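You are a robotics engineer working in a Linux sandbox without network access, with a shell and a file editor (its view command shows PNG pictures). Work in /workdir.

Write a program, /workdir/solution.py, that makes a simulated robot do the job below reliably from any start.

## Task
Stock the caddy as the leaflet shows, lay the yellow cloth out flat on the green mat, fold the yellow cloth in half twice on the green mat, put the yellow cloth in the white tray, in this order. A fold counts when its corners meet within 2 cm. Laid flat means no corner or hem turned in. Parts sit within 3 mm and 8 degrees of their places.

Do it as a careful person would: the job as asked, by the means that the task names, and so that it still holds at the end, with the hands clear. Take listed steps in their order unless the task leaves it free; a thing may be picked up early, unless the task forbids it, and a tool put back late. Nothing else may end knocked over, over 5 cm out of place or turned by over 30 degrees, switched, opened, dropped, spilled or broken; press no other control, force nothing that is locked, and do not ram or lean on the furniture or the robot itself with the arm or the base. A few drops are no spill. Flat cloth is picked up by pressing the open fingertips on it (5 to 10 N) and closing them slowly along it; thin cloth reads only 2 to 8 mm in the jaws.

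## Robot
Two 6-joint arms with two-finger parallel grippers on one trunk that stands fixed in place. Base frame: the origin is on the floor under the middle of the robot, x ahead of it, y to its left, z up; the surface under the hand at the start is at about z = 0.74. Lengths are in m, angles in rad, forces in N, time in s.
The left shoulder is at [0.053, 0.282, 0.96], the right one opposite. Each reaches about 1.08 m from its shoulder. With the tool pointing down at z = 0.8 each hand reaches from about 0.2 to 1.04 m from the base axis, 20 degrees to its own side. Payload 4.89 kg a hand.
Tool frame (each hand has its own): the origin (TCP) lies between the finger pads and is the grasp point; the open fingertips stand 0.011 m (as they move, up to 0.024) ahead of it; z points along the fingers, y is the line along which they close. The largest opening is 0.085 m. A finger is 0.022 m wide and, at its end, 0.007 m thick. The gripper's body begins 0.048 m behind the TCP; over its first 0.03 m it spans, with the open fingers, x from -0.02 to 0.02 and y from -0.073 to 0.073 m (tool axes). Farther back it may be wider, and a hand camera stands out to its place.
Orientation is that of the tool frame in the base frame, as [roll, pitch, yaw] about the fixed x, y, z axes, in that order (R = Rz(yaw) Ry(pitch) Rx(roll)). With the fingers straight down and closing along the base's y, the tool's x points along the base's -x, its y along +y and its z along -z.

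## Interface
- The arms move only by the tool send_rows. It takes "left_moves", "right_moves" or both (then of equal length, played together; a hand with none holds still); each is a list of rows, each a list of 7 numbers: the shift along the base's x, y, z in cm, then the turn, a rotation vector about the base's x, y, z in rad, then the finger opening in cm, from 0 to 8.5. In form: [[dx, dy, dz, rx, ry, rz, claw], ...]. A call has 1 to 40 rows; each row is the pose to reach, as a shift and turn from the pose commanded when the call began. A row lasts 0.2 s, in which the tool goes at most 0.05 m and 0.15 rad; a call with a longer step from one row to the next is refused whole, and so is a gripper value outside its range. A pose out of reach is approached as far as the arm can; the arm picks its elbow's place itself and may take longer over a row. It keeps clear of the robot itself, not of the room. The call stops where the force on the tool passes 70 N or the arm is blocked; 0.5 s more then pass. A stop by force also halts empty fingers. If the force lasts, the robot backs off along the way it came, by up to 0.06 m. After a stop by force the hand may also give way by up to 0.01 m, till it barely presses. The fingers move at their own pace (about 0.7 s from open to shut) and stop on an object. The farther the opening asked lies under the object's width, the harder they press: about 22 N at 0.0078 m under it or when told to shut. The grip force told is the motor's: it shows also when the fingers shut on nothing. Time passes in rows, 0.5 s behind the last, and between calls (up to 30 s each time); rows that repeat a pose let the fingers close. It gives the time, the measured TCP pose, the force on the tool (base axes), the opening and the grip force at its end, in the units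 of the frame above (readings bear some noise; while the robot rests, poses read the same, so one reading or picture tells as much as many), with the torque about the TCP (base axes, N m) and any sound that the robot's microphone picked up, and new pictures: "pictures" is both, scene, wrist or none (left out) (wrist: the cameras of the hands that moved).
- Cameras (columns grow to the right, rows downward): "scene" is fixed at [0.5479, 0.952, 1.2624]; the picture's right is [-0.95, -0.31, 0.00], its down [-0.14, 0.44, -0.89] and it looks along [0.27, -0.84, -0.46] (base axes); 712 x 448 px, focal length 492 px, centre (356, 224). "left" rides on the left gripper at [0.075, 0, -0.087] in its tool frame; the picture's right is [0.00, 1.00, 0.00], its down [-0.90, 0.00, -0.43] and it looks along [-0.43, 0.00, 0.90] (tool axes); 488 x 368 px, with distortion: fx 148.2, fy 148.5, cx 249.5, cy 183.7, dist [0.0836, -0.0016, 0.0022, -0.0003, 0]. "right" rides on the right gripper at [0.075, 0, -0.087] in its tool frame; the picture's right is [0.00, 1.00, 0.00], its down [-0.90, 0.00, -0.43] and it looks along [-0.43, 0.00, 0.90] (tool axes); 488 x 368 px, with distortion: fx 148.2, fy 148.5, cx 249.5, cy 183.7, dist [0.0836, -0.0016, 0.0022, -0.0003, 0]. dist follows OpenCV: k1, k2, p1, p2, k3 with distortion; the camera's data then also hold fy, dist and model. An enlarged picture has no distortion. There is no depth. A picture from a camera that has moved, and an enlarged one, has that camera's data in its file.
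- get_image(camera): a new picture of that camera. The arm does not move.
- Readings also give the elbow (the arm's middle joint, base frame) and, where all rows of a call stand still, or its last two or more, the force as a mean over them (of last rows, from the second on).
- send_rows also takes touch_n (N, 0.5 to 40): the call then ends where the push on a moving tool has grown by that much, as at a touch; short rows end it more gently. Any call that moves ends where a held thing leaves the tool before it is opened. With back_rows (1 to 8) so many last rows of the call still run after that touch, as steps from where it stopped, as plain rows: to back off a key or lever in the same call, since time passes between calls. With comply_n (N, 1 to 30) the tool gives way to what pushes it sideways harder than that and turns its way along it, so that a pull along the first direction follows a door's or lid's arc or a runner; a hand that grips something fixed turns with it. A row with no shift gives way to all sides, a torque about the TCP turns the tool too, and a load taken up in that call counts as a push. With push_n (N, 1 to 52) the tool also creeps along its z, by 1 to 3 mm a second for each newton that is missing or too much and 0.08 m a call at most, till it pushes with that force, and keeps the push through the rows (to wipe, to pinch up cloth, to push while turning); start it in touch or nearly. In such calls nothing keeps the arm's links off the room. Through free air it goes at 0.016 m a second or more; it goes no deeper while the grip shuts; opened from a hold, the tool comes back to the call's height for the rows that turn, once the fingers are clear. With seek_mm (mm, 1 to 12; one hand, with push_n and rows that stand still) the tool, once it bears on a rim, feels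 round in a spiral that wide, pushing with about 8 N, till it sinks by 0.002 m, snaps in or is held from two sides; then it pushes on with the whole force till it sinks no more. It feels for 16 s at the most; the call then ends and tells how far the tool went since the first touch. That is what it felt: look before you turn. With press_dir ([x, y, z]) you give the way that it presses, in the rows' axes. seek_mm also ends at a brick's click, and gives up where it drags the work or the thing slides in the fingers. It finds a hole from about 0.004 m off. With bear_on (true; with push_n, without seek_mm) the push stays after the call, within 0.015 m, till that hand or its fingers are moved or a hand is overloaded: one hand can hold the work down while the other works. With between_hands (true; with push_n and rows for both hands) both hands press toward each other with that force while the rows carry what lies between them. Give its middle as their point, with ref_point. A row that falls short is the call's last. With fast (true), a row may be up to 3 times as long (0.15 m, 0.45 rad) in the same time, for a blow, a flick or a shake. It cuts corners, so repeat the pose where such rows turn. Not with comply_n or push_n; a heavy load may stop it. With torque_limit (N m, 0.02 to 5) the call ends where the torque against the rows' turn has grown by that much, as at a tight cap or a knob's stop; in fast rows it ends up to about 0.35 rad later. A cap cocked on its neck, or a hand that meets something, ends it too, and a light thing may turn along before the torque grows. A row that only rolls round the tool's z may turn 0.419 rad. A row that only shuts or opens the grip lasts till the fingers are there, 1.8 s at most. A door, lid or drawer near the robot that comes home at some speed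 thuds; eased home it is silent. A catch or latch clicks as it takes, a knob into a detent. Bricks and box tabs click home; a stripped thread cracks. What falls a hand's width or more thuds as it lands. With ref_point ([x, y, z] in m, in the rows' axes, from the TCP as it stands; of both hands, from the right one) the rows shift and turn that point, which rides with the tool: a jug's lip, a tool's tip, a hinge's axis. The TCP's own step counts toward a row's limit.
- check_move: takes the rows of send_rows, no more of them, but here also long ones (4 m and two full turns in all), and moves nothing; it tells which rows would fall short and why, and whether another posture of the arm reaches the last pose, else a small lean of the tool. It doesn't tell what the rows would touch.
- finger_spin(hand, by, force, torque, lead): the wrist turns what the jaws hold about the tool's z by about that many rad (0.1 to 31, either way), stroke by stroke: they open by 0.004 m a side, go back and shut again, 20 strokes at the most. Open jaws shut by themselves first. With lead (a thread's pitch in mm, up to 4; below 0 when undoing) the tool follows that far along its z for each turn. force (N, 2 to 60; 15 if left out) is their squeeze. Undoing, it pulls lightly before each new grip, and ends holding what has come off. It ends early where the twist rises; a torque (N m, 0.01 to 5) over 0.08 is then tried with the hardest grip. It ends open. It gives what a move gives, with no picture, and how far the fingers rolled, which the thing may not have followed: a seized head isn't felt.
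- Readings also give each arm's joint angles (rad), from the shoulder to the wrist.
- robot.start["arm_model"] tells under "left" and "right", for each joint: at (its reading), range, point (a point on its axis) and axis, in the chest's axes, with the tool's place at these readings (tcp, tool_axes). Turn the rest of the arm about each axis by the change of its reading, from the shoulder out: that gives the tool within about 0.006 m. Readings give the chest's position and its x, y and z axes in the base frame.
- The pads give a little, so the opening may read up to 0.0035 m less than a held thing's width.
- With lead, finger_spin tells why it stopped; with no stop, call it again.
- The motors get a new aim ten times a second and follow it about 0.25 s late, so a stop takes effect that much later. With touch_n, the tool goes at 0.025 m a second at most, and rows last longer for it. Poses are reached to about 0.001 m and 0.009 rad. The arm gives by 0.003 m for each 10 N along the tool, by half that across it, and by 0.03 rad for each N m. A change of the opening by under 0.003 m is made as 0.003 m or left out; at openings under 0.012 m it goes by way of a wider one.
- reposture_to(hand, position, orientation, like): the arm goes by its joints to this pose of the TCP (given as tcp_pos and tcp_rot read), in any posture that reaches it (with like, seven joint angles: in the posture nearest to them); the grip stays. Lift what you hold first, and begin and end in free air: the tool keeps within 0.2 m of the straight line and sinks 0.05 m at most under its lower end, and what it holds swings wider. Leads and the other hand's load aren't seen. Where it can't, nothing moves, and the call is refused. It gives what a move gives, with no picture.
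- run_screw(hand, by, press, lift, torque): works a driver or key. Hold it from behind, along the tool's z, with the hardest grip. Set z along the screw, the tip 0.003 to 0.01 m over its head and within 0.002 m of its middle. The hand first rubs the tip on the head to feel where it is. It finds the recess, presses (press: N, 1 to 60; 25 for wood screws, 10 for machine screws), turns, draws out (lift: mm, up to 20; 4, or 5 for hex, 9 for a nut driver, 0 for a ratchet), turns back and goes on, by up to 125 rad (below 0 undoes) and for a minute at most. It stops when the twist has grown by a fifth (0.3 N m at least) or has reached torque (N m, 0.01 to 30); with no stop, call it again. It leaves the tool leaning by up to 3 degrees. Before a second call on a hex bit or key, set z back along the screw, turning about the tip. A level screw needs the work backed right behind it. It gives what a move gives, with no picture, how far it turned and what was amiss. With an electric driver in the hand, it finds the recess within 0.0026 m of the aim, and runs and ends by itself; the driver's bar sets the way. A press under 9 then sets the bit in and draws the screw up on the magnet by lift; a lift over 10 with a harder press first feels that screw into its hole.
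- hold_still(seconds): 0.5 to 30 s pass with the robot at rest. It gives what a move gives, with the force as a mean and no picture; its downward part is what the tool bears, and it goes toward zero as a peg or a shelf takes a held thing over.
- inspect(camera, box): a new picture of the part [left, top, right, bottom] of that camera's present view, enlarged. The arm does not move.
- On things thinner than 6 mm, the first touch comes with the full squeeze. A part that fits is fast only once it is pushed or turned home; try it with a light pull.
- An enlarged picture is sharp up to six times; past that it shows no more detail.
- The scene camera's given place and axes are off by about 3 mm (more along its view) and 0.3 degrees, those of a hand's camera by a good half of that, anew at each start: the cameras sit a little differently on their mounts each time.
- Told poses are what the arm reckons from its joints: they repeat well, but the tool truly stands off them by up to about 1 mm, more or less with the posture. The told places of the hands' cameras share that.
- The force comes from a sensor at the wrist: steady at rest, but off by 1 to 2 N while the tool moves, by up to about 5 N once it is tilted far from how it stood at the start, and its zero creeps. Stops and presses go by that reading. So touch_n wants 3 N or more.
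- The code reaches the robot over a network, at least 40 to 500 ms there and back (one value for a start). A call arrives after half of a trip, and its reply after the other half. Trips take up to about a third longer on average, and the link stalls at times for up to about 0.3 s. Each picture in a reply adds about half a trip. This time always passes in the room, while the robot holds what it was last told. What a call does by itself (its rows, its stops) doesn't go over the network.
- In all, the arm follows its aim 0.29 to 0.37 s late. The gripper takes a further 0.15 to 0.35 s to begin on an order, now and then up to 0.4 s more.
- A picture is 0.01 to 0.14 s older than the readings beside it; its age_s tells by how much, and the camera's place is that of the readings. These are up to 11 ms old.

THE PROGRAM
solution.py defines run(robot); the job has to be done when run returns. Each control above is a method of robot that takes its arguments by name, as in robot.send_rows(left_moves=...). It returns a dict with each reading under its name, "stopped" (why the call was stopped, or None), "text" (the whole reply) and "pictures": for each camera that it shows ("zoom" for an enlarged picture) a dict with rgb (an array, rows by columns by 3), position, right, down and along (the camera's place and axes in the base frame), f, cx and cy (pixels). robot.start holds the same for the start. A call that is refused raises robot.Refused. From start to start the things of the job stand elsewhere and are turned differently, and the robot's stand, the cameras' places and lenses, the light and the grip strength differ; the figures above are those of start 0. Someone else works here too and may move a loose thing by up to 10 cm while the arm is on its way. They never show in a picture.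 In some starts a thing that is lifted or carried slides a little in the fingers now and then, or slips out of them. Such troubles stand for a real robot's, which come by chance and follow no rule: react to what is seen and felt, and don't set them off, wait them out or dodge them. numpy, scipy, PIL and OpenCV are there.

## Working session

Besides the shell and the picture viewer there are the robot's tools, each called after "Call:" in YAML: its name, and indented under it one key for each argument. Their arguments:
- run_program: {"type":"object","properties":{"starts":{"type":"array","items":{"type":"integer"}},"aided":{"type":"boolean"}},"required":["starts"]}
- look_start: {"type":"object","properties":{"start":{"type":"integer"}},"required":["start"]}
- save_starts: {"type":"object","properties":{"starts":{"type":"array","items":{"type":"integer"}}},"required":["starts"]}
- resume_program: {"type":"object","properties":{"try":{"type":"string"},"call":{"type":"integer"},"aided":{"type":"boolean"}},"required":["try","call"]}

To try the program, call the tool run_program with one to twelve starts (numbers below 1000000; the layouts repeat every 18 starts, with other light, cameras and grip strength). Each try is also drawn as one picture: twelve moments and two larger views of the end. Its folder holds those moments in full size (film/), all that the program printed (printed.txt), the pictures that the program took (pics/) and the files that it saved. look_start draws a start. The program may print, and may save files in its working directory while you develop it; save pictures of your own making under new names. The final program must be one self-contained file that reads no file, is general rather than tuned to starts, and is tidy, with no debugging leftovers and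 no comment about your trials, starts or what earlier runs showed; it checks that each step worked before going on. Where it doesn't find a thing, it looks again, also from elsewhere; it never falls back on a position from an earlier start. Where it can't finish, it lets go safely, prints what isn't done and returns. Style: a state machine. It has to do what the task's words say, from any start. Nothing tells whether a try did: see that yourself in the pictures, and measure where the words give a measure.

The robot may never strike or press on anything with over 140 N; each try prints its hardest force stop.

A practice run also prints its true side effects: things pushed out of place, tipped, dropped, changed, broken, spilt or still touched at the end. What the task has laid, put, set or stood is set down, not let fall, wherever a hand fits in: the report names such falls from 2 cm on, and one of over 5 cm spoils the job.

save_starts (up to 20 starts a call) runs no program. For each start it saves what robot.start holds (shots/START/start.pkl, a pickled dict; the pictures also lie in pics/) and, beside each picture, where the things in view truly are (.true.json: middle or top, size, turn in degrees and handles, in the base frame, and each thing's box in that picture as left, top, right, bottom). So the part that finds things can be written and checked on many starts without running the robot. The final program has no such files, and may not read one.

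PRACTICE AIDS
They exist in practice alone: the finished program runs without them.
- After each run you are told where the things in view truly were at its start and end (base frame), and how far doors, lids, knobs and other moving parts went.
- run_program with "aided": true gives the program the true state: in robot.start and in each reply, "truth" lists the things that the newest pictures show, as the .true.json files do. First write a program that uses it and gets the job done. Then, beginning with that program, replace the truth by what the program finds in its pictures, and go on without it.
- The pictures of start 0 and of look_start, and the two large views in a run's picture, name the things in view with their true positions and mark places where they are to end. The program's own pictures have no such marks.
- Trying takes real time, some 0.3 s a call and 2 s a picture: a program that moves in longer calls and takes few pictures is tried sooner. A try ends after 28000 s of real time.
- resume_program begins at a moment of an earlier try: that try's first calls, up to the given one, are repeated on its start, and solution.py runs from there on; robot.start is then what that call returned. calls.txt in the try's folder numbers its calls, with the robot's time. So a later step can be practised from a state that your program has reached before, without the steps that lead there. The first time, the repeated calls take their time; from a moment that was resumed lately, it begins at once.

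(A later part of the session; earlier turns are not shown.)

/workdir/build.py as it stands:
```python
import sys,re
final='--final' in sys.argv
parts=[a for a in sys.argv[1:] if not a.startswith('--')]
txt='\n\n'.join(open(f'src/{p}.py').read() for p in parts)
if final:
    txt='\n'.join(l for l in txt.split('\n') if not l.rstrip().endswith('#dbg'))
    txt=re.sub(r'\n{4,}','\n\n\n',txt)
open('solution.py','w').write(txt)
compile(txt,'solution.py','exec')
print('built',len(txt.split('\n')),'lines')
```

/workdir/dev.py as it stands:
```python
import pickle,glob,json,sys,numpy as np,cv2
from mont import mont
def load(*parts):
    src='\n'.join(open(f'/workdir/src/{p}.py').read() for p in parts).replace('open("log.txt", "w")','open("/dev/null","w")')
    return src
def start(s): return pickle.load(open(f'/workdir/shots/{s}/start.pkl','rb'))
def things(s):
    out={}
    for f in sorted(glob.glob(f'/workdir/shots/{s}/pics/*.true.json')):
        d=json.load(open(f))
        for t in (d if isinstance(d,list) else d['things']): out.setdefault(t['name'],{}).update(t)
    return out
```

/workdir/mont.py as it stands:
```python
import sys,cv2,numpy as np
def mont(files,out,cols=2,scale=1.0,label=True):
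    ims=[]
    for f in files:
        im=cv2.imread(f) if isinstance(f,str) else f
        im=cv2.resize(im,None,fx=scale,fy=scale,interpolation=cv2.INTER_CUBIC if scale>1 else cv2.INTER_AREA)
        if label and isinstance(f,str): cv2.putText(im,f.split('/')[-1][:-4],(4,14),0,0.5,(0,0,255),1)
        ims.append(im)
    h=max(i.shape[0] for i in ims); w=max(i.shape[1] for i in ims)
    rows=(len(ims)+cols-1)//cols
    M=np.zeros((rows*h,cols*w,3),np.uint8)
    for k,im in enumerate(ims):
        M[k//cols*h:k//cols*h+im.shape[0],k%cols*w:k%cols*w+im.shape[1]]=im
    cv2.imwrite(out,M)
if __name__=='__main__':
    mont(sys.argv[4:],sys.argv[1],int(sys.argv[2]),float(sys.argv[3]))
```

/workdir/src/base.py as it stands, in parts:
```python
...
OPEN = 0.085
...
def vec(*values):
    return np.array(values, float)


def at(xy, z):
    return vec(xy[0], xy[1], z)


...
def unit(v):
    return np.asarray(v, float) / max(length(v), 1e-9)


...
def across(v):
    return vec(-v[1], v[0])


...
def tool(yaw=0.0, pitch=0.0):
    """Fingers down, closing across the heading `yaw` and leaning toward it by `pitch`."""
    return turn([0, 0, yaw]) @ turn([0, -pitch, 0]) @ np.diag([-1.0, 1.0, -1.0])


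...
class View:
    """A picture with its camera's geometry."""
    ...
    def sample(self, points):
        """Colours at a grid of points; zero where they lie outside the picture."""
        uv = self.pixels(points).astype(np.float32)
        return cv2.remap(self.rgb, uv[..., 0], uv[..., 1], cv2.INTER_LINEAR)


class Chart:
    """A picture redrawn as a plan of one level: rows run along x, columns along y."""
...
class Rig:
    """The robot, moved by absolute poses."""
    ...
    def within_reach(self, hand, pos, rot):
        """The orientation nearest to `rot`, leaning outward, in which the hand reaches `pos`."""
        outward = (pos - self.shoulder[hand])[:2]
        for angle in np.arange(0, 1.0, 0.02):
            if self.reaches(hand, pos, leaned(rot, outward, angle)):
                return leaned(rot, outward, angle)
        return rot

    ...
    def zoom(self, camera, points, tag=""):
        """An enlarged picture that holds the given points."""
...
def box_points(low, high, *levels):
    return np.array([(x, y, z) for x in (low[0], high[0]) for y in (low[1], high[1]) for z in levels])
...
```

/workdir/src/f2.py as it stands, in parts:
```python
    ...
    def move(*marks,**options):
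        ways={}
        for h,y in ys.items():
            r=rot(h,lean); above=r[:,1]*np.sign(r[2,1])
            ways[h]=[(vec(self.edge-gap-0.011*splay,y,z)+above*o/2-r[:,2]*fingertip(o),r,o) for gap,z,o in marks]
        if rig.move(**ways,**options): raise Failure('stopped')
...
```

View /workdir/tmp/m.png

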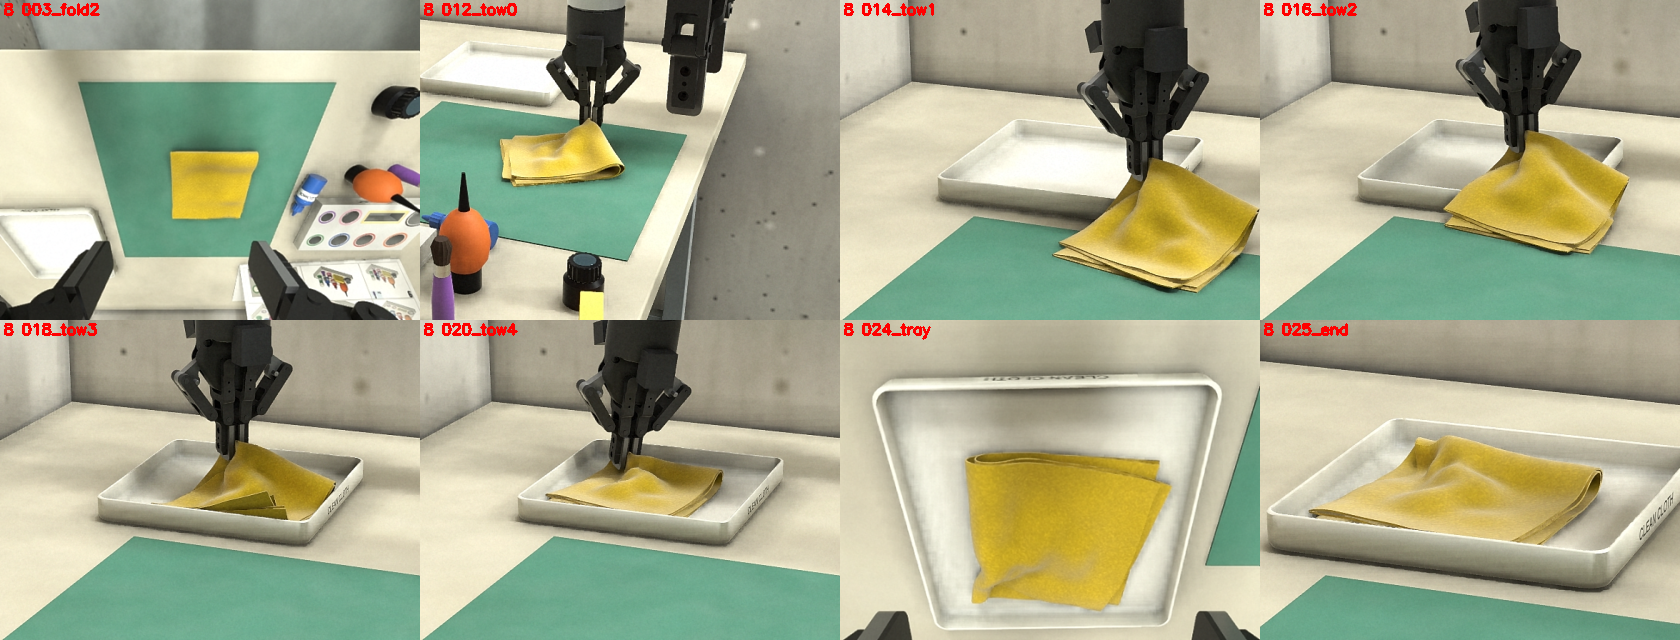

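```bash
cd /workdir
for s in 0 1 2 3 4 5 6 7 8 9 10 11; do echo "== $s"; grep -E '^(HEM|PINCH|overhang|CORNER|WINGS|EDGE|UNRE)|hangCP|hangP|left the tool' -A0 runs/012_start$s/log.txt | cut -c1-110 | tr '\n' ';' | sed 's/overhang/ov/g; s/  #[0-9]* zoom scene//g'; echo; grep -A1 -E 'hangCP' runs/012_start$s/log.txt | tail -1; grep -B1 -E 'hangCP' runs/012_start$s/log.txt | head -1; done; grep 'left the tool' -B3 runs/012_start3/log.txt | cut -c1-400
```

```text
== 0
HEM {1: 100, -1: 150} 80;--;PINCH {'right': 0.0028};--; hangP;--;ov 0.0728;--;ov 0.0489;--;ov 0.008;CORNER C([ 0.584 -0.042] a109 b2.5 f5.0) dist 0.3213;
== 1
HEM {1: 75, -1: 55} 60;--;PINCH {'right': 0.003};--; hangP;--;ov 0.0569;--;ov 0.0226;CORNER C([0.613 0.061] a39 b9.8 f15.3) dist 0.337;--; hangP;--;ov -0.0074;CORNER C([ 0.649 -0.039] a84 b2.6 f3.9) dist 0.2327;
== 2
HEM {1: 75, -1: 50} 60;--;PINCH {'right': 0.0029};--; hangP;--;ov -0.008;CORNER C([ 0.6   -0.011] a91 b3.1 f7.5) dist 0.2387;
== 3
HEM {1: 80, -1: 85} 70;--;PINCH {'right': 0.0012};--;  #11 t=22.4 r:[0.6308, -0.1339, 1.1667] F[0.4, -0.2, 0.0] w0.0 g18.4 stopped in row 16 (right hand): the held;--;<run_path>.Failure: stopped in row 16 (right hand): the held thing left the tool; the commanded pose is now th;
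== 4
HEM {1: 75, -1: 70} 60;--;PINCH {'right': 0.0024};--; hangP;--;ov 0.039;--;ov 0.032;CORNER C([0.557 0.037] a70 b4.9 f7.2) dist 0.3364;WINGS [-0.30286624532474155, 0.9150049586212297] True;--;EDGE left 0.0016;--; hangCP;--;ov -0.0141;CORNER C([ 0.607 -0.173] a95 b1.0 f2.4) dist 0.2747;
   cloth [[0.64, -0.14, 0.899], [0.687, 0.056, 1.04], [0.664, -0.159, 0.877], [0.666, -0.263, 1.006]] 0.22 1.061
pull 0.3484 1.9494
== 5
HEM {1: 95, -1: 75} 80;--;PINCH {'right': 0.0026};--; hangP;--;ov 0.0648;--;ov 0.0414;--;ov 0.0199;CORNER C([ 0.619 -0.163] a73 b5.6 f7.0) dist 0.3157;--; hangP;--;ov 0.069;--;ov 0.0499;--;ov 0.0399;--;ov 0.0199;CORNER C([ 0.623 -0.154] a81 b1.9 f3.4) dist 0.3378;WINGS [-0.5128134059759059, 0.9019488254127925] True;--;EDGE left 0.0;
== 6
HEM {1: 100, -1: 65} 80;--;PINCH {'right': 0.0028};--; hangP;--;ov 0.0346;--;ov 0.0178;CORNER C([ 0.625 -0.082] a84 b2.1 f2.5) dist 0.2616;WINGS [-0.146083957255869, 1.3212640438215275] True;--;EDGE left 0.0021;--; hangCP;--;ov 0.004;CORNER C([ 0.639 -0.016] a90 b1.3 f1.6) dist 0.2498;
   cloth [[0.712, 0.063, 1.038], [0.753, -0.016, 0.776], [0.685, -0.215, 0.857], [0.727, -0.18, 0.981]] 0.17 1.048
pull 0.2621 1.8966
== 7
HEM {1: 80, -1: 60} 65;--;PINCH {'right': 0.0026};--; hangP;--;ov 0.02;CORNER C([0.624 0.05 ] a106 b1.5 f9.0) dist 0.2865;WINGS [-0.3767794878253546, 1.481956451442698] True;--;EDGE left 0.0026;--; hangCP;--;ov -0.0284;CORNER C([ 0.669 -0.132] a85 b3.9 f4.3) dist 0.2741;
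   cloth [[0.693, -0.047, 0.91], [0.757, 0.082, 1.029], [0.732, -0.137, 0.851], [0.729, -0.21, 0.996]] 0.21 1.061
pull 0.3151 1.7501
== 8
HEM {1: 95, -1: 75} 80;--;PINCH {'right': 0.0025};--; hangP;--;ov 0.0853;--;ov 0.0159;CORNER C([ 0.576 -0.039] a98 b2.3 f3.2) dist 0.332;WINGS [-0.9199566282731365, 0.7862451810240237] False;--;EDGE left 0.0015;--; hangCP;--;ov 0.0333;--;ov 0.0305;CORNER C([ 0.561 -0.134] a74 b2.7 f4.9) dist 0.2873;--;EDGE right 0.0019;--;PINCH {'left': 0.0025, 'right': 0.0025};--;PINCH {'right': 0.0019};
   cloth [[0.633, -0.124, 0.851], [0.681, 0.061, 1.042], [0.627, -0.122, 0.945], [0.648, -0.242, 1.021]] 0.29 1.063
pull 0.3526 1.8014
== 9
HEM {1: 80, -1: 85} 70;--;PINCH {'right': 0.0026};--; hangP;--;ov 0.051;--;ov 0.0379;--;ov 0.0208;CORNER C([0.62 0.  ] a83 b3.6 f3.9) dist 0.2996;WINGS [-0.7539574457386422, 0.7007359085329642] False;--;EDGE left 0.0017;--; hangCP;--;ov -0.0311;CORNER C([ 0.672 -0.052] a105 b2.9 f6.0) dist 0.2476;
   cloth [[0.654, -0.055, 0.901], [0.749, 0.141, 1.056], [0.775, -0.048, 0.839], [0.724, -0.158, 0.987]] 0.4 1.056
pull 0.3141 1.755
== 10
HEM {1: 45, -1: 65} 58;--;PINCH {'right': 0.0044};--; hangP;--;ov 0.049;--;ov 0.0144;CORNER C([ 0.628 -0.058] a98 b1.1 f2.1) dist 0.2852;WINGS [-0.6476575757751296, 1.055619603083124] True;--;EDGE left 0.0016;--; hangCP;--;ov -0.0471;CORNER C([ 0.69  -0.174] a81 b1.6 f3.3) dist 0.2553;
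   cloth [[0.764, -0.225, 1.039], [0.725, 0.041, 1.039], [0.786, -0.176, 0.871], [0.724, -0.294, 1.003]] 0.32 1.065
pull 0.3168 1.8504
== 11
HEM {1: 75, -1: 50} 60;--;PINCH {'right': 0.0028};--; hangP;--;ov 0.062;--;ov 0.0188;CORNER C([ 0.57  -0.098] a78 b5.2 f7.1) dist 0.2934;--; hangP;--;ov 0.0414;--;ov 0.0309;CORNER C([ 0.561 -0.05 ] a66 b2.2 f6.4) dist 0.285;--; hangP;--;ov 0.0333;--;ov 0.0269;CORNER C([ 0.565 -0.003] a67 b2.7 f5.7) dist 0.284;--;WINGS [-0.7637861825920911, 0.4064945265704075] False;--;EDGE left 0.0;
  #9 t=16.4 r:[0.6782, -0.4662, 0.7892] F[-0.2, -0.4, -0.5] w0.0012 g30.0
PINCH {'right': 0.0012}
  #10 t=18.6 r:[0.6785, -0.4665, 1.0893] F[0.4, -0.3, -0.3] w0.0008 g29.7
  #11 t=22.4 r:[0.6308, -0.1339, 1.1667] F[0.4, -0.2, 0.0] w0.0 g18.4 stopped in row 16 (right hand): the held thing left the tool; the commanded pose is now the measured one
--
    ~~~~~~~^^^^^^^^^^^^^^^^^^^^^^^^^^^^^^^^^^^^^^^^^^^^^^^^^^^^^^^^^^^^^^^^^^^^^^^^^^^
  File "solution.py", line 350, in go
    raise Failure(stop)
<run_path>.Failure: stopped in row 16 (right hand): the held thing left the tool; the commanded pose is now the measured one
```

```bash
cd /workdir && cat zr.py; python3 zr.py 012 225 0,1,2,4,6,7,8,9,10 heap,hangP,trailC:-1,hangCP 2
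```

```text
# zr.py run width starts tags : one row per start, first/last picture of each tag (tag or tag- for last, tag:n)
import sys,glob,pickle,cv2,numpy as np
run,W=sys.argv[1],int(sys.argv[2]); rows=[]; H=int(W*0.762)
for s in sys.argv[3].split(','):
    row=[]
    for tag in sys.argv[4].split(','):
        name,_,k=tag.partition(':')
        fs=sorted(glob.glob(f'runs/{run}_start{s}/z*_{name}.pkl')); k=int(k or 0)
        if not -len(fs)<=k<len(fs): row.append(np.zeros((H,W,3),np.uint8)); continue
        f=fs[k]; im=pickle.load(open(f,'rb'))['pic']['rgb'][:,:,::-1].copy()
        if im.shape[1]>500: im=im[:,62:650]
        im=cv2.resize(im,(W,H),interpolation=cv2.INTER_AREA)
        cv2.putText(im,f"{s} {f.split('/')[-1][1:-4]}",(3,14),0,0.45,(0,0,255),1); row.append(im)
    rows.append(np.hstack(row))
n=int(sys.argv[5]) if len(sys.argv)>5 else 1
while len(rows)%n: rows.append(rows[0]*0)
cv2.imwrite('tmp/m.png',np.vstack([np.hstack(rows[i:i+n]) for i in range(0,len(rows),n)]))
```

View /workdir/tmp/m.png

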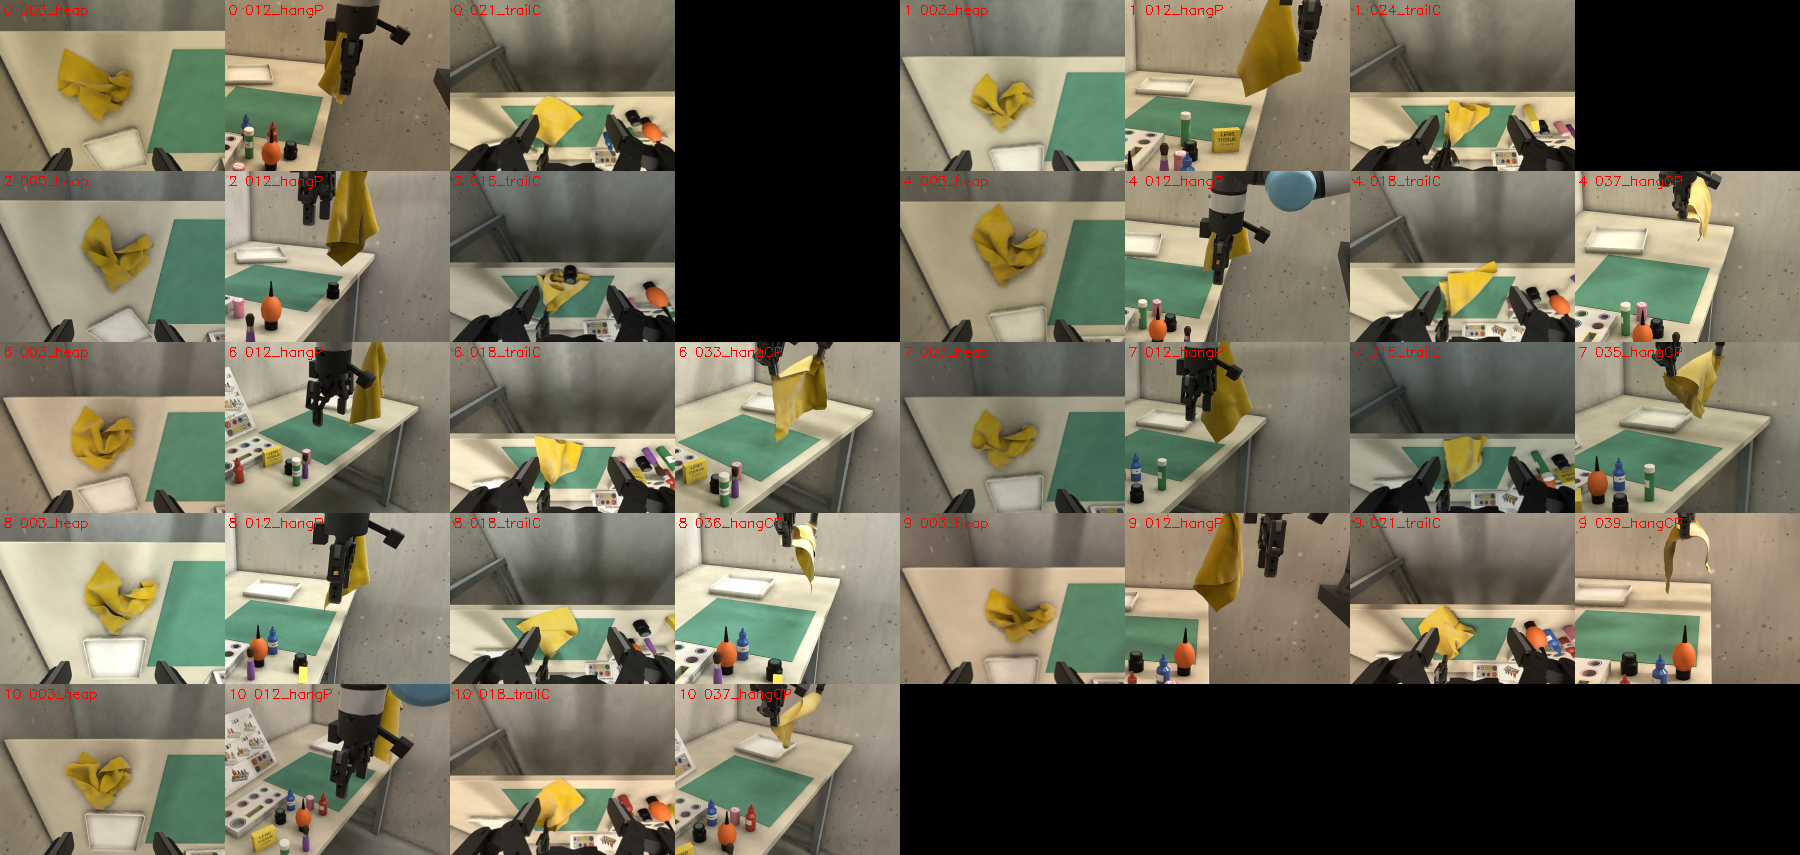

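```bash
cd /workdir && python3 - <<'E'
import glob,pickle
for f in sorted(glob.glob('runs/012_start*/z*_hangC[PD].pkl'))+sorted(glob.glob('runs/012_start8/z*_hang[PF]*.pkl'))+sorted(glob.glob('runs/012_start8/z*_trail*.pkl')):
    L=pickle.load(open(f,'rb'))['last']
    print(f[9:],*[L[h+k] for h in('left','right') for k in('_contact_force','_torque')])
print(L['text'][:1500]); print([k for k in L])
L=pickle.load(open('runs/012_start8/z036_hangCP.pkl','rb'))['last']; print(L['text'][:1500]); print([k for k in L])
E
```

```text
start10/z037_hangCP.pkl [-0.5, -2.9, -0.8] [-0.01, -0.09, 0.09] [-0.2, 1.9, -0.8] [0.11, -0.03, 0.01]
start4/z037_hangCP.pkl [1.7, -2.8, -1.4] [0.07, 0.18, 0.01] [0.5, 2.4, 0.2] [-0.07, 0.08, 0.09]
start6/z033_hangCP.pkl [1.1, -1.6, -0.2] [-0.08, 0.12, -0.02] [0.4, 2.7, 1.5] [-0.2, 0.07, 0.12]
start7/z035_hangCP.pkl [0.1, -2.7, -0.5] [0.02, 0.03, 0.03] [-0.5, 2.5, -0.4] [-0.11, -0.02, 0.06]
start8/z036_hangCP.pkl [0.0, -3.0, 0.3] [0.13, -0.02, 0.05] [-0.1, 2.7, -0.2] [-0.06, 0.0, 0.04]
start8/z059_hangCD.pkl [0.0, -3.0, 0.2] [0.14, -0.01, -0.06] [0.8, 2.8, 0.3] [-0.09, 0.12, 0.0]
start9/z039_hangCP.pkl [1.5, -3.4, 2.0] [0.21, 0.21, -0.02] [0.5, 2.3, -0.3] [0.03, 0.08, 0.08]
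start8/z012_hangP.pkl [0.0, 0.2, -0.1] [-0.04, -0.02, 0.01] [-0.1, -0.2, 0.6] [0.06, -0.03, -0.04]
start8/z078_hangF1.pkl [2.8, 0.5, -0.6] [-0.07, -0.05, -0.03] [-3.3, -0.7, -0.4] [0.14, -0.01, 0.0]
start8/z092_hangF2.pkl [0.2, -0.3, 0.1] [0.03, 0.02, 0.02] [-0.9, -0.7, 0.9] [0.12, -0.1, 0.03]
start8/z015_trailC.pkl [0.4, 0.3, -0.1] [-0.06, 0.05, 0.01] [0.3, 0.5, 0.4] [-0.06, 0.08, -0.03]
start8/z018_trailC.pkl [0.3, 0.5, -0.3] [-0.09, 0.03, 0.01] [0.1, 0.6, 1.0] [-0.07, 0.07, -0.03]
start8/z041_trailD.pkl [0.3, -1.4, 0.8] [0.22, 0.0, -0.08] [-0.5, -0.3, -0.4] [0.06, -0.1, 0.01]
start8/z044_trailD.pkl [-0.4, -1.6, 0.6] [0.23, -0.08, -0.05] [-0.2, -0.5, -0.5] [0.09, -0.11, 0.01]
time: 69.9
left_tcp_pos: [0.7736, 0.0735, 0.7834]
left_tcp_rot: [-2.788, -0.295, 3.138]
left_contact_force: [-0.4, -1.6, 0.6]
left_torque: [0.23, -0.08, -0.05]
left_grip_width: 0.0015
left_finger_force: 36.6
left_joint angles: [0.162, 1.005, 0.0, 0.995, 1.766, 1.176, 0.164]
left_elbow: [0.4129, 0.3551, 1.1879]
right_tcp_pos: [0.496, -0.1547, 0.8923]
right_tcp_rot: [-3.141, 0.353, -3.136]
right_contact_force: [-0.2, -0.5, -0.5]
right_torque: [0.09, -0.11, 0.01]
right_grip_width: 0.0853
right_finger_force: 0.0
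right_joint angles: [0.335, 0.155, 0.0, 2.262, 2.752, 1.682, 0.311]
right_elbow: [0.1197, -0.392, 1.38]
right joints allow a turn about the tool's z of: [2.618, -3.316]
chest position: [0.0, 0.0002, 0.96]
chest axes: [[1.0, 0.0, 0.0], [0.0, 1.0, 0.0], [0.0, 0.0, 1.0]]
['stopped', 'text', 'time', 'left_tcp_pos', 'left_tcp_rot', 'left_contact_force', 'left_torque', 'left_grip_width', 'left_finger_force', 'left_joint angles', 'left_elbow', 'right_tcp_pos', 'right_tcp_rot', 'right_contact_force', 'right_torque', 'right_grip_width', 'right_finger_force', 'right_joint angles', 'right_elbow', "right joints allow a turn about the tool's z of", 'chest position', 'chest axes']
time: 58.2
left_tcp_pos: [0.6736, 0.0647, 1.0538]
left_tcp_rot: [-2.794, -0.002, -3.138]
left_contact_force: [0.0, -3.0, 0.3]
left_mean force: [0.04, -2.93, 0.19]
left_torque: [0.13, -0.02, 0.05]
left_grip_width: 0.0015
left_finger_force: 36.4
left_joint angles: [0.218, 0.421, 0.0, 1.34, 1.84, 1.232, 0.236]
left_elbow: [0.228, 0.376, 1.3479]
right_tcp_pos: [0.6737, -0.304, 1.0545]
right_tcp_rot: [2.812, 0.12, -2.81]
right_contact_force: [-0.1, 2.7, -0.2]
right_mean force: [-0.05, 2.74, -0.12]
right_torque: [-0.06, 0.0, 0.04]
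right_grip_width: 0.0025
right_finger_force: 36.5
right_joint angles: [-0.166, 0.278, 0.0, 1.503, 1.721, 1.225, -0.529]
right_elbow: [0.176, -0.4321, 1.369]
left joints allow a turn about the tool's z of: [3.142, -2.793]
right joints allow a turn about the tool's z of: [3.491, -2.443]
chest position: [0.0, 0.0002, 0.96]
chest axes: [[1.0, 0.0, 0.0], [0.0, 1.0, 0.0], [0.0, 0.0, 1.0]]
['stopped', 'text', 'time', 'left_tcp_pos', 'left_tcp_rot', 'left_contact_force', 'left_mean force', 'left_torque', 'left_grip_width', 'left_finger_force', 'left_joint angles', 'left_elbow', 'right_tcp_pos', 'right_tcp_rot', 'right_contact_force', 'right_mean force', 'right_torque', 'right_grip_width', 'right_finger_force', 'right_joint angles', 'right_elbow', "left joints allow a turn about the tool's z of", "right joints allow a turn about the tool's z of", 'chest position', 'chest axes']
```

```bash
cd /workdir
cat src/st.py | cut -c1-300; ls runs/002_start0/pics; python3 - <<'E'
import cv2,numpy as np,glob
fs=sorted(glob.glob('/workdir/runs/002_start0/pics/*zoom.png'))
ims=[cv2.resize(cv2.imread(f),(600,400)) for f in fs][:6]
while len(ims)%3: ims.append(ims[0]*0)
cv2.imwrite('/workdir/tmp/m.png',np.vstack([np.hstack(ims[i:i+3]) for i in range(0,len(ims),3)]))
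E
```

```text
ST=b'(dp0\nVarm_model\np1\n(dp2\nVleft\np3\n(dp4\nVat\np5\n(lp6\nF0.22096\naF0.09844\naF0.0\naF1.78547\naF1.88391\naF1.5701\naF0.22113\nasVrange\np7\n(lp8\n(lp9\nF-2.96706\naF2.96706\naa(lp10\nF-1.65806\naF1.95477\naa(lp11\nF0.0\naF0.0\naa(lp12\nF0.03491\naF2.86234\naa(lp13\nF-1.15192\naF4.76475\naa
000_left.json
000_left.png
000_right.json
000_right.png
000_scene.json
000_scene.png
001_zoom.json
001_zoom.png
002_left.json
002_left.png
002_right.json
002_right.png
002_scene.json
002_scene.png
003_zoom.json
003_zoom.png
004_zoom.json
004_zoom.png
005_left.json
005_left.png
006_zoom.json
006_zoom.png
```

View /workdir/tmp/m.png

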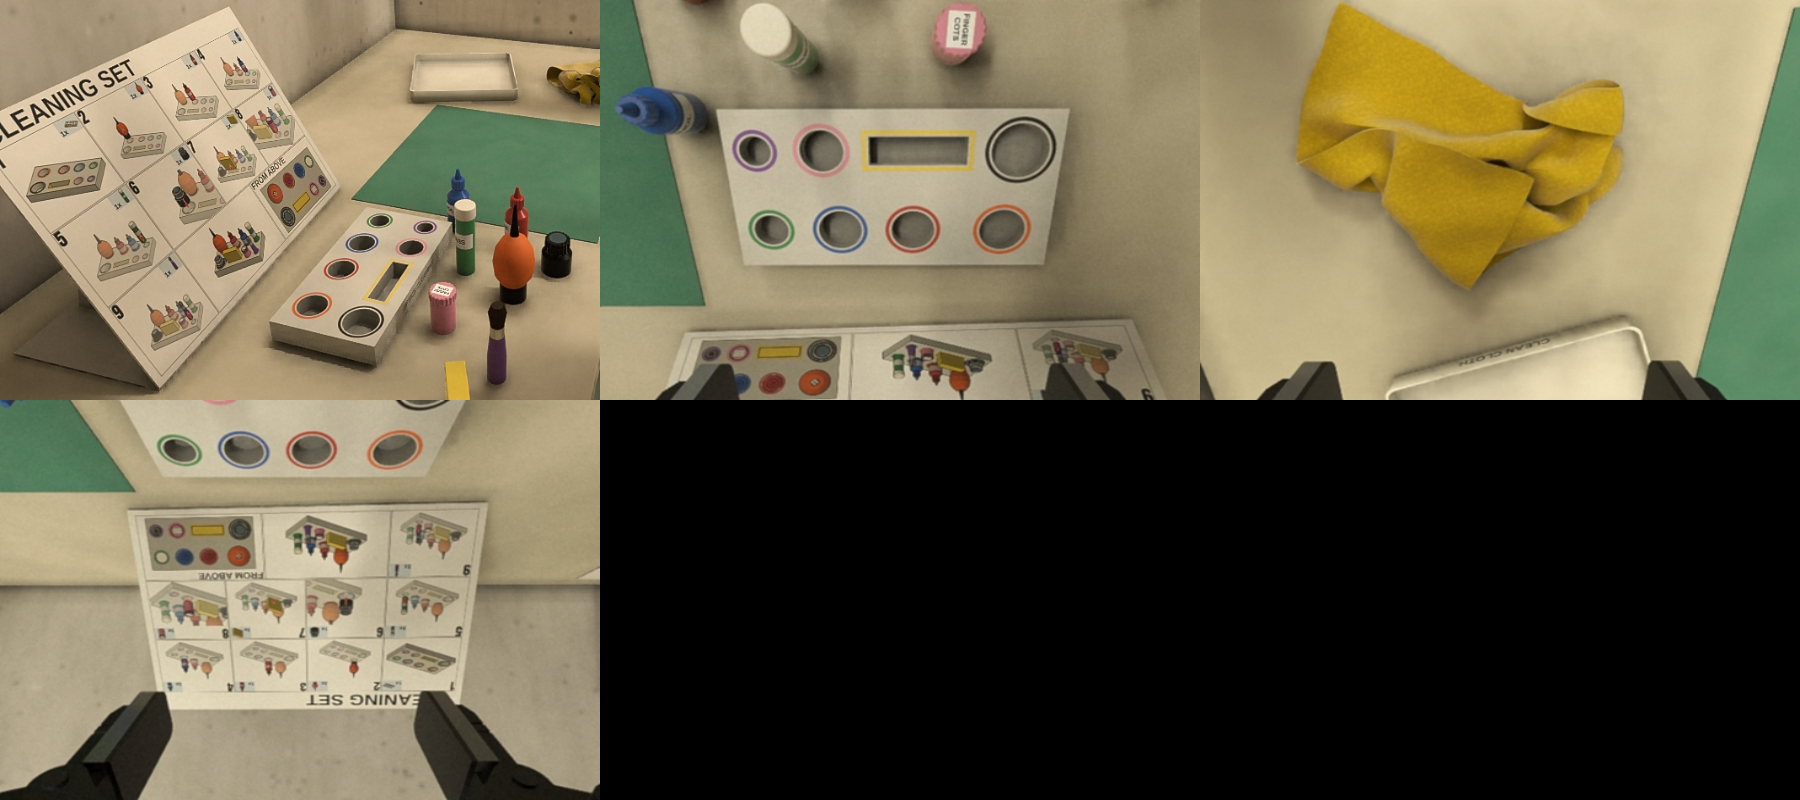

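View /workdir/start0/pics/000_scene.png

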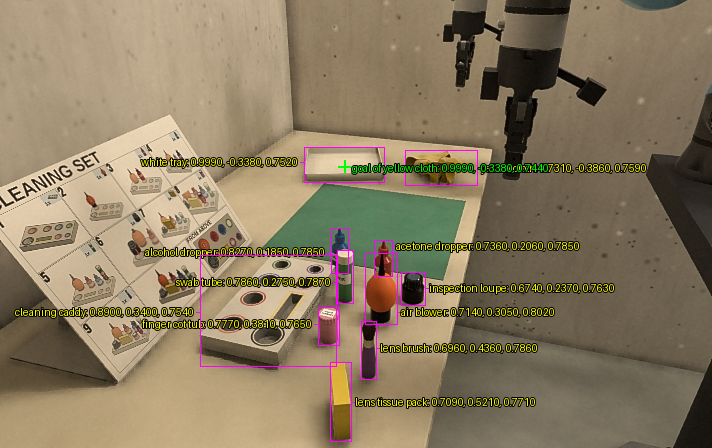

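```bash
cd /workdir && cat > src/exp19.py <<'E'
def run(robot):
    g=Rig(robot)
    T={t['name']:t for t in robot.start['truth']}
    for n,t in T.items():
        if 'foot_top_z' in t and n not in('white tray','cleaning caddy'):
            c=vec(*t['centre'][:2]); g.zoom('scene',box_points(c-0.02,c+0.02,*t['foot_top_z']),'s_'+n.split()[0]+n.split()[1])
    c=vec(*T['cleaning caddy']['centre'][:2])
    for k,(off,yaw) in enumerate((((0.02,0),0),((-0.04,0.05),1.5),((-0.04,-0.05),-1.5))):
        p=at(c+off,0.95); g.move(left=[(p,g.within_reach('left',p,tool(yaw)),OPEN)],hold=1)
        g.zoom('left',box_points(c-(0.07,0.13),c+(0.07,0.13),0.768),'caddy')
    g.move(left=[(vec(0.92,c[1]-0.05,1.05),tool(0,0.1),OPEN)])
    for y in (-0.15,-0.05,0.05):
        g.zoom('left',box_points((c[0]+0.13,c[1]+y-0.05),(c[0]+0.2,c[1]+y+0.05),0.75,0.83),'leaf')
    for o in (0.085,0.05,0.025):
        for yaw in (0,1.57):
            g.move(left=[(vec(0.55,0.5,0.95),tool(yaw),o)],hold=2)
            g.zoom('scene',box_points((0.45,0.49),(0.65,0.51),0.92,1.13),'hand')
    for n,t in T.items():
        if 'foot_top_z' in t and n not in('white tray','cleaning caddy'):
            c=vec(*t['centre'][:2]); g.move(left=[(at(c-(0.03,0),0.92),tool(0,0.1),OPEN)],hold=1)
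            g.zoom('left',box_points(c-0.03,c+0.03,*t['foot_top_z']),'w_'+n.split()[0]+n.split()[1])
E
python3 build.py base exp19; cat zz.py
```

```text
built 286 lines
# zz.py run cols width starts(comma) tags(comma|all)
import sys,glob,pickle,cv2,numpy as np
from mont import mont
run,cols,W=sys.argv[1],int(sys.argv[2]),int(sys.argv[3]); ims=[]
tags=sys.argv[5].split(',') if len(sys.argv)>5 else None
for s in sys.argv[4].split(','):
    for f in sorted(glob.glob(f'runs/{run}_start{s}/z*.pkl')):
        tag=f.split('/')[-1][5:-4]
        if tags and tag not in tags: continue
        im=pickle.load(open(f,'rb'))['pic']['rgb'][:,:,::-1].copy()
        if im.shape[1]>500: im=im[:,62:650]
        im=cv2.resize(im,(W,int(W*0.762)),interpolation=cv2.INTER_AREA)
        cv2.putText(im,f"{s} {f.split('/')[-1][1:-4]}",(3,14),0,0.5,(0,0,255),2); ims.append(im)
mont(ims,'tmp/m.png',cols,1.0)
```

Call:
run_program:
  starts: [0]
  aided: true

```text
start 0: the program ran to its end; ended at 54 s after 46 calls; force stops 0; side effects: none; picture: runs/025_start0/film.png
truly, at the start (base frame, m): air blower middle [0.714, 0.305, 0.802], turned -87.0 degrees; acetone dropper middle [0.736, 0.206, 0.785], turned 82.0 degrees; alcohol dropper middle [0.827, 0.185, 0.785], turned 103.0 degrees; swab tube middle [0.786, 0.275, 0.787], turned 131.0 degrees; inspection loupe middle [0.674, 0.237, 0.763], turned -80.0 degrees; lens tissue pack middle [0.709, 0.521, 0.771], turned 114.0 degrees; finger cot tub middle [0.777, 0.381, 0.765], turned -3.0 degrees; lens brush middle [0.696, 0.436, 0.786], turned -100.0 degrees; yellow cloth middle [0.731, -0.386, 0.759], its own corners [[0.697, -0.3, 0.741], [0.743, -0.351, 0.741], [0.735, -0.356, 0.778], [0.627, -0.472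, 0.741]], 29% lying open; green mat top [0.82, -0.02, 0.742], turned -90.0 degrees; white tray top [0.999, -0.338, 0.744], turned -70.0 degrees; white tray middle [0.999, -0.338, 0.752], turned -70.0 degrees; cleaning caddy middle [0.89, 0.34, 0.754], turned -90.0 degrees
truly, at the end (base frame, m): air blower middle [0.714, 0.305, 0.802], turned -87.0 degrees; acetone dropper middle [0.736, 0.206, 0.785], turned 82.0 degrees; alcohol dropper middle [0.827, 0.185, 0.785], turned 103.0 degrees; swab tube middle [0.786, 0.275, 0.787], turned 131.0 degrees; inspection loupe middle [0.674, 0.237, 0.763], turned -80.0 degrees; lens tissue pack middle [0.709, 0.521, 0.771], turned 114.0 degrees; finger cot tub middle [0.777, 0.381, 0.765], turned -3.0 degrees; lens brush middle [0.696, 0.436, 0.786], turned -100.0 degrees; yellow cloth middle [0.731, -0.386, 0.759], its own corners [[0.697, -0.3, 0.741], [0.743, -0.351, 0.741], [0.735, -0.356, 0.778], [0.627, -0.472, 0.741]], 29% lying open; green mat top [0.82, -0.02, 0.742], turned -90.0 degrees; white tray top [0.999, -0.338, 0.744], turned -70.0 degrees; cleaning caddy middle [0.89, 0.34, 0.754], turned -90.0 degrees; filter case middle [0.755, 0.765, 0.748], turned -96.0 degrees; white tray middle [0.999, -0.338, 0.752], turned -70.0 degrees
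truly, parts that move: brown mailer right inner wall turns from 90 (shut) to 0 (open) degrees: -0 at the start, -0 to -0 on the way, -0 at the end; brown mailer right wall top turns from 90 (shut) to 0 (open) degrees: -0 at the start, -0 to -0 on the way, -0 at the end
```

```bash
cd /workdir && ls runs/025_start0; python3 zz.py 025 7 270 0
```

```text
calls.txt
film
film.png
log.txt
pics
printed.txt
solution.py
z001_s_airblower.pkl
z002_s_acetonedropper.pkl
z003_s_alcoholdropper.pkl
z004_s_swabtube.pkl
z005_s_inspectionloupe.pkl
z006_s_lenstissue.pkl
z007_s_fingercot.pkl
z008_s_lensbrush.pkl
z010_caddy.pkl
z012_caddy.pkl
z014_caddy.pkl
z016_leaf.pkl
z017_leaf.pkl
z018_leaf.pkl
z020_hand.pkl
z022_hand.pkl
z024_hand.pkl
z026_hand.pkl
z028_hand.pkl
z030_hand.pkl
z032_w_airblower.pkl
z034_w_acetonedropper.pkl
z036_w_alcoholdropper.pkl
z038_w_swabtube.pkl
z040_w_inspectionloupe.pkl
z042_w_lenstissue.pkl
z044_w_fingercot.pkl
z046_w_lensbrush.pkl
```

View /workdir/tmp/m.png

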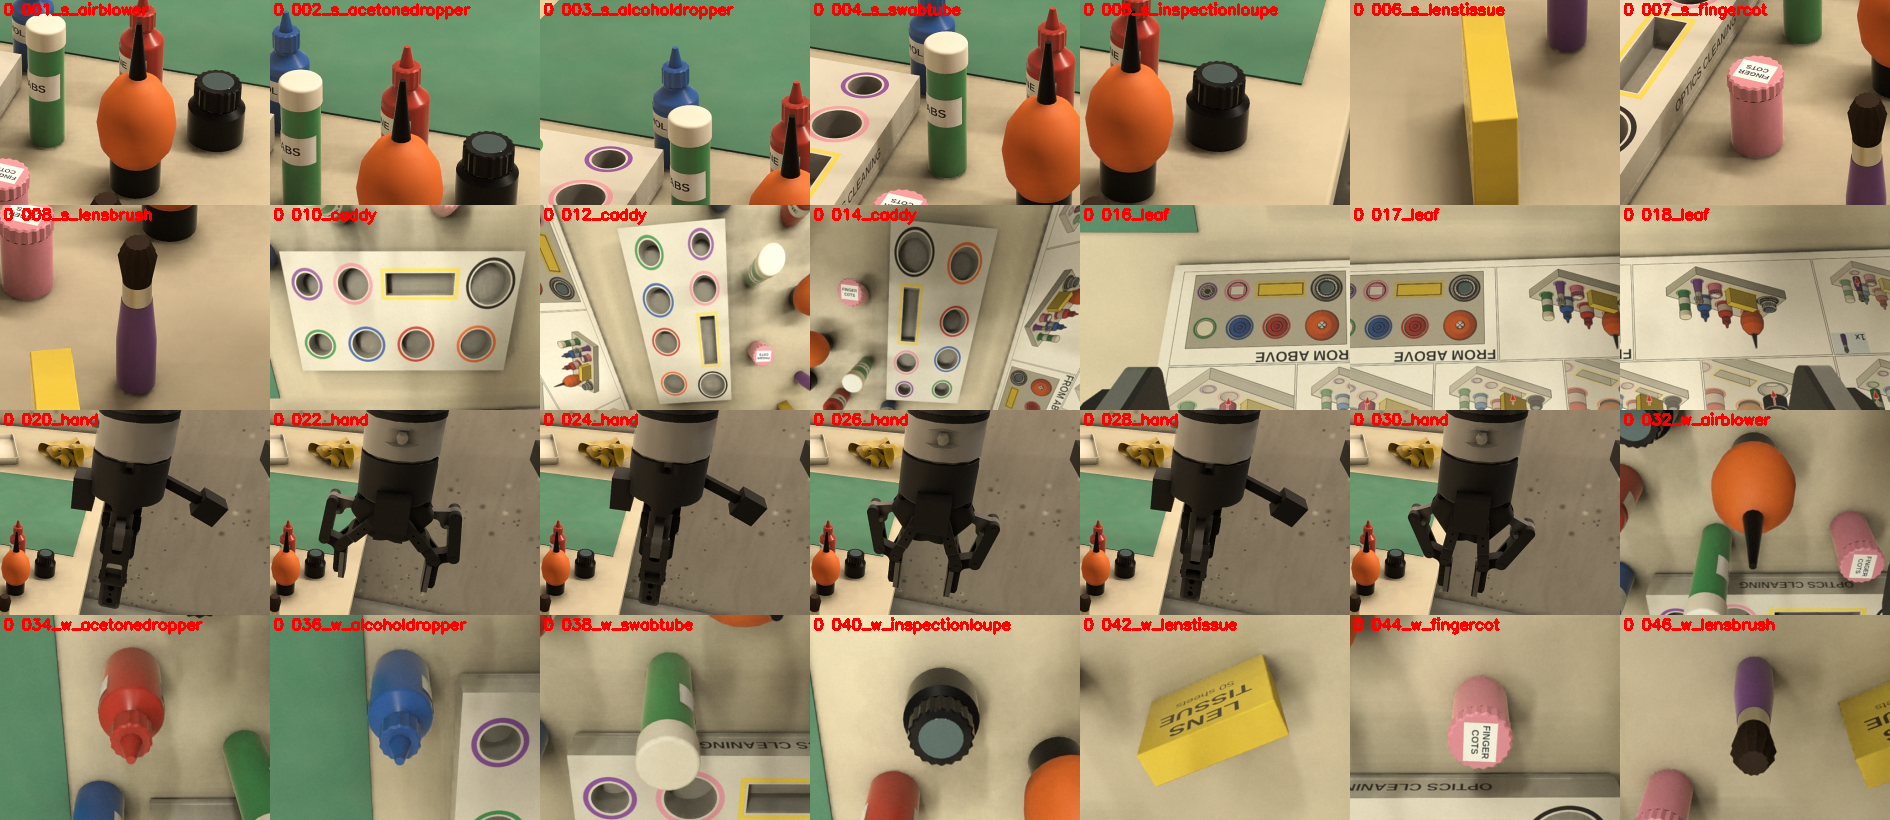

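```bash
cd /workdir && cat > tmp/prof.py <<'E'
import dev, numpy as np, glob
exec(dev.load('base'))
T=dev.things(0)
ims=[]
for f in sorted(glob.glob('runs/025_start0/z*_s_*.pkl')):
    d=pickle.load(open(f,'rb')); v=View(d['pic'])
    n=[k for k in T if ''.join(k.split()[:2])==f.split('_s_')[1][:-4]][0]
    if 'tissue' in n: continue
    c=vec(*T[n]['centre'][:2]); a=across(unit(c-v.position[:2]))*-1
    s=np.arange(-0.033,0.033,0.00025); z=np.arange(0.135,-0.02,-0.00025)
    P=np.zeros((len(z),len(s),3)); P[...,:2]=c+s[None,:,None]*a; P[...,2]=0.74+z[:,None]
    im=np.clip(v.sample(P)[:,:,::-1]*1.3,0,255).astype(np.uint8).copy()
    for k in range(0,130,10):
        r=int((0.135-k/1000)/0.00025); im[r,::4]=(255,255,0); cv2.putText(im,str(k),(0,r),0,0.4,(255,0,0))
    for k in range(-30,31,10): im[::4,int((k/1000+0.033)/0.00025)]=(255,255,0)
    ims.append(im)
top=np.hstack(ims)
ims=[]
for f in sorted(glob.glob('runs/025_start0/z*_caddy.pkl'))[:2]:
    v=View(pickle.load(open(f,'rb'))['pic']); ch=Chart(v,(0.89-0.07,0.34-0.13),(0.89+0.07,0.34+0.13),0.768,0.0003)
    im=ch.rgb[:,:,::-1].copy()
    for k in range(-60,61,10): im[int((k/1000+0.07)/0.0003),::5]=(255,0,0); cv2.putText(im,str(k),(0,int((k/1000+0.07)/0.0003)),0,0.4,(255,0,0))
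    for k in range(-120,121,10): im[::5,int((k/1000+0.13)/0.0003)]=(255,0,0); cv2.putText(im,str(k),(int((k/1000+0.13)/0.0003)-10,12),0,0.33,(255,0,0))
    ims.append(im)
b=np.hstack(ims); W=max(b.shape[1],top.shape[1])
cv2.imwrite('tmp/m.png',np.vstack([np.pad(x,((0,0),(0,W-x.shape[1]),(0,0))) for x in (top,b)]))
E
PYTHONPATH=. python3 tmp/prof.py
```

```text
Traceback (most recent call last):
  File "/workdir/tmp/prof.py", line 1, in <module>
    import dev, numpy as np, glob
  File "/workdir/dev.py", line 1, in <module>
    import pickle,glob,json,sys,numpy as np,cv2
ModuleNotFoundError: No module named 'cv2'
```

View /workdir/tmp/m.png

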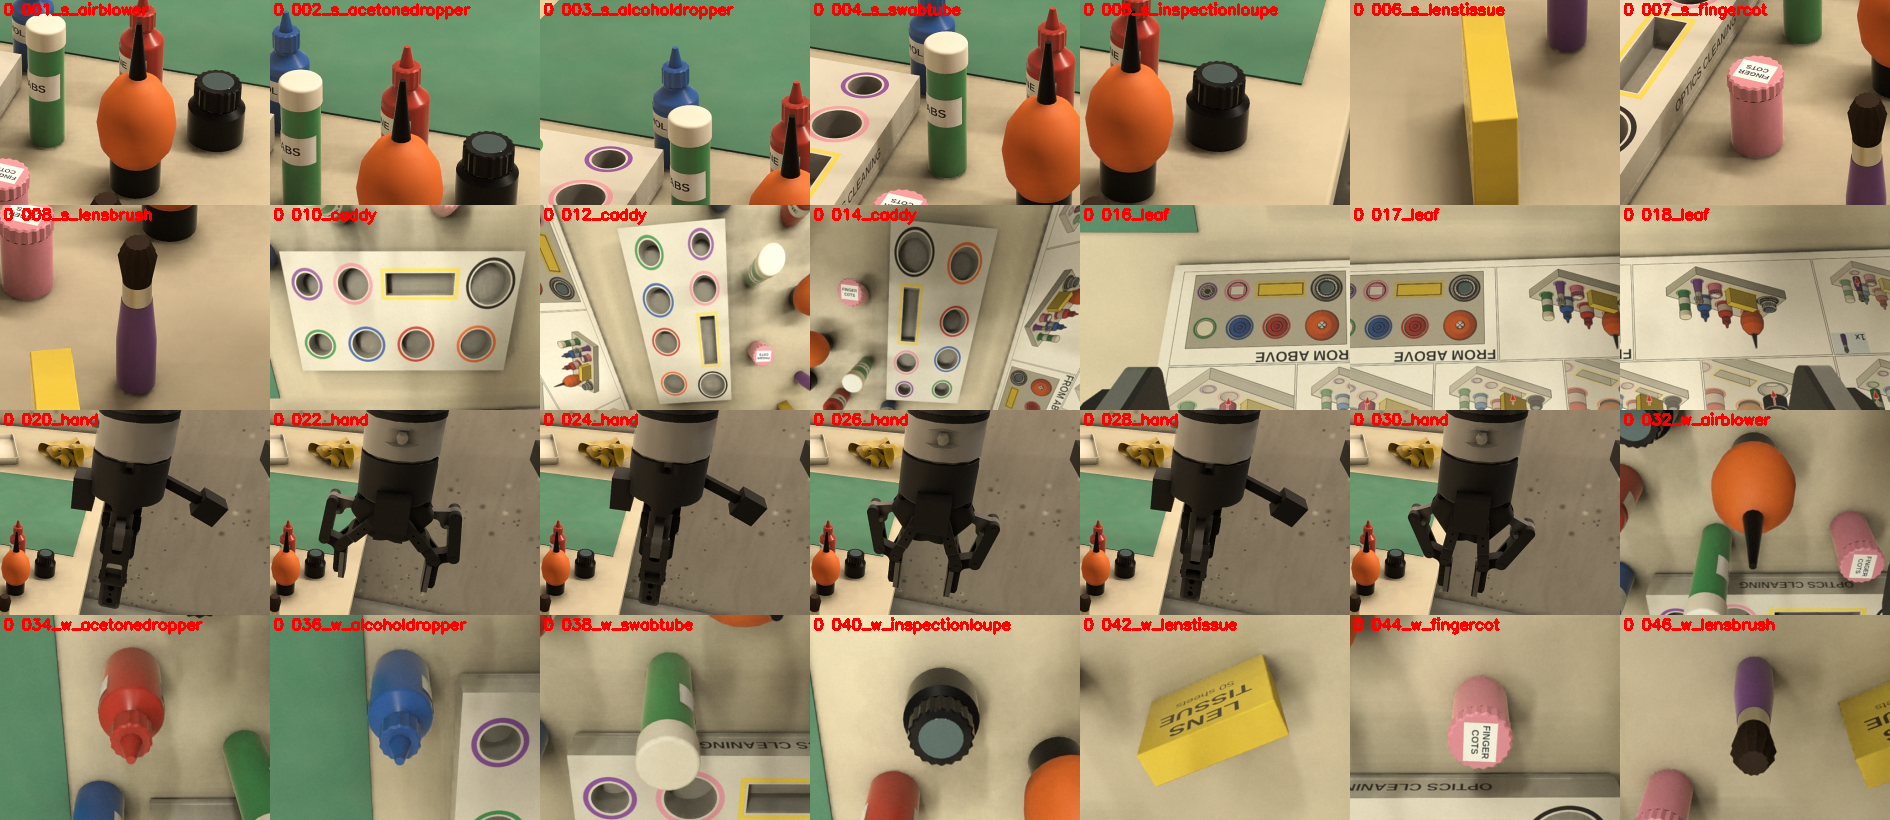

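```bash
cd /workdir && python3 - < tmp/prof.py
```

```text
(no output)
```

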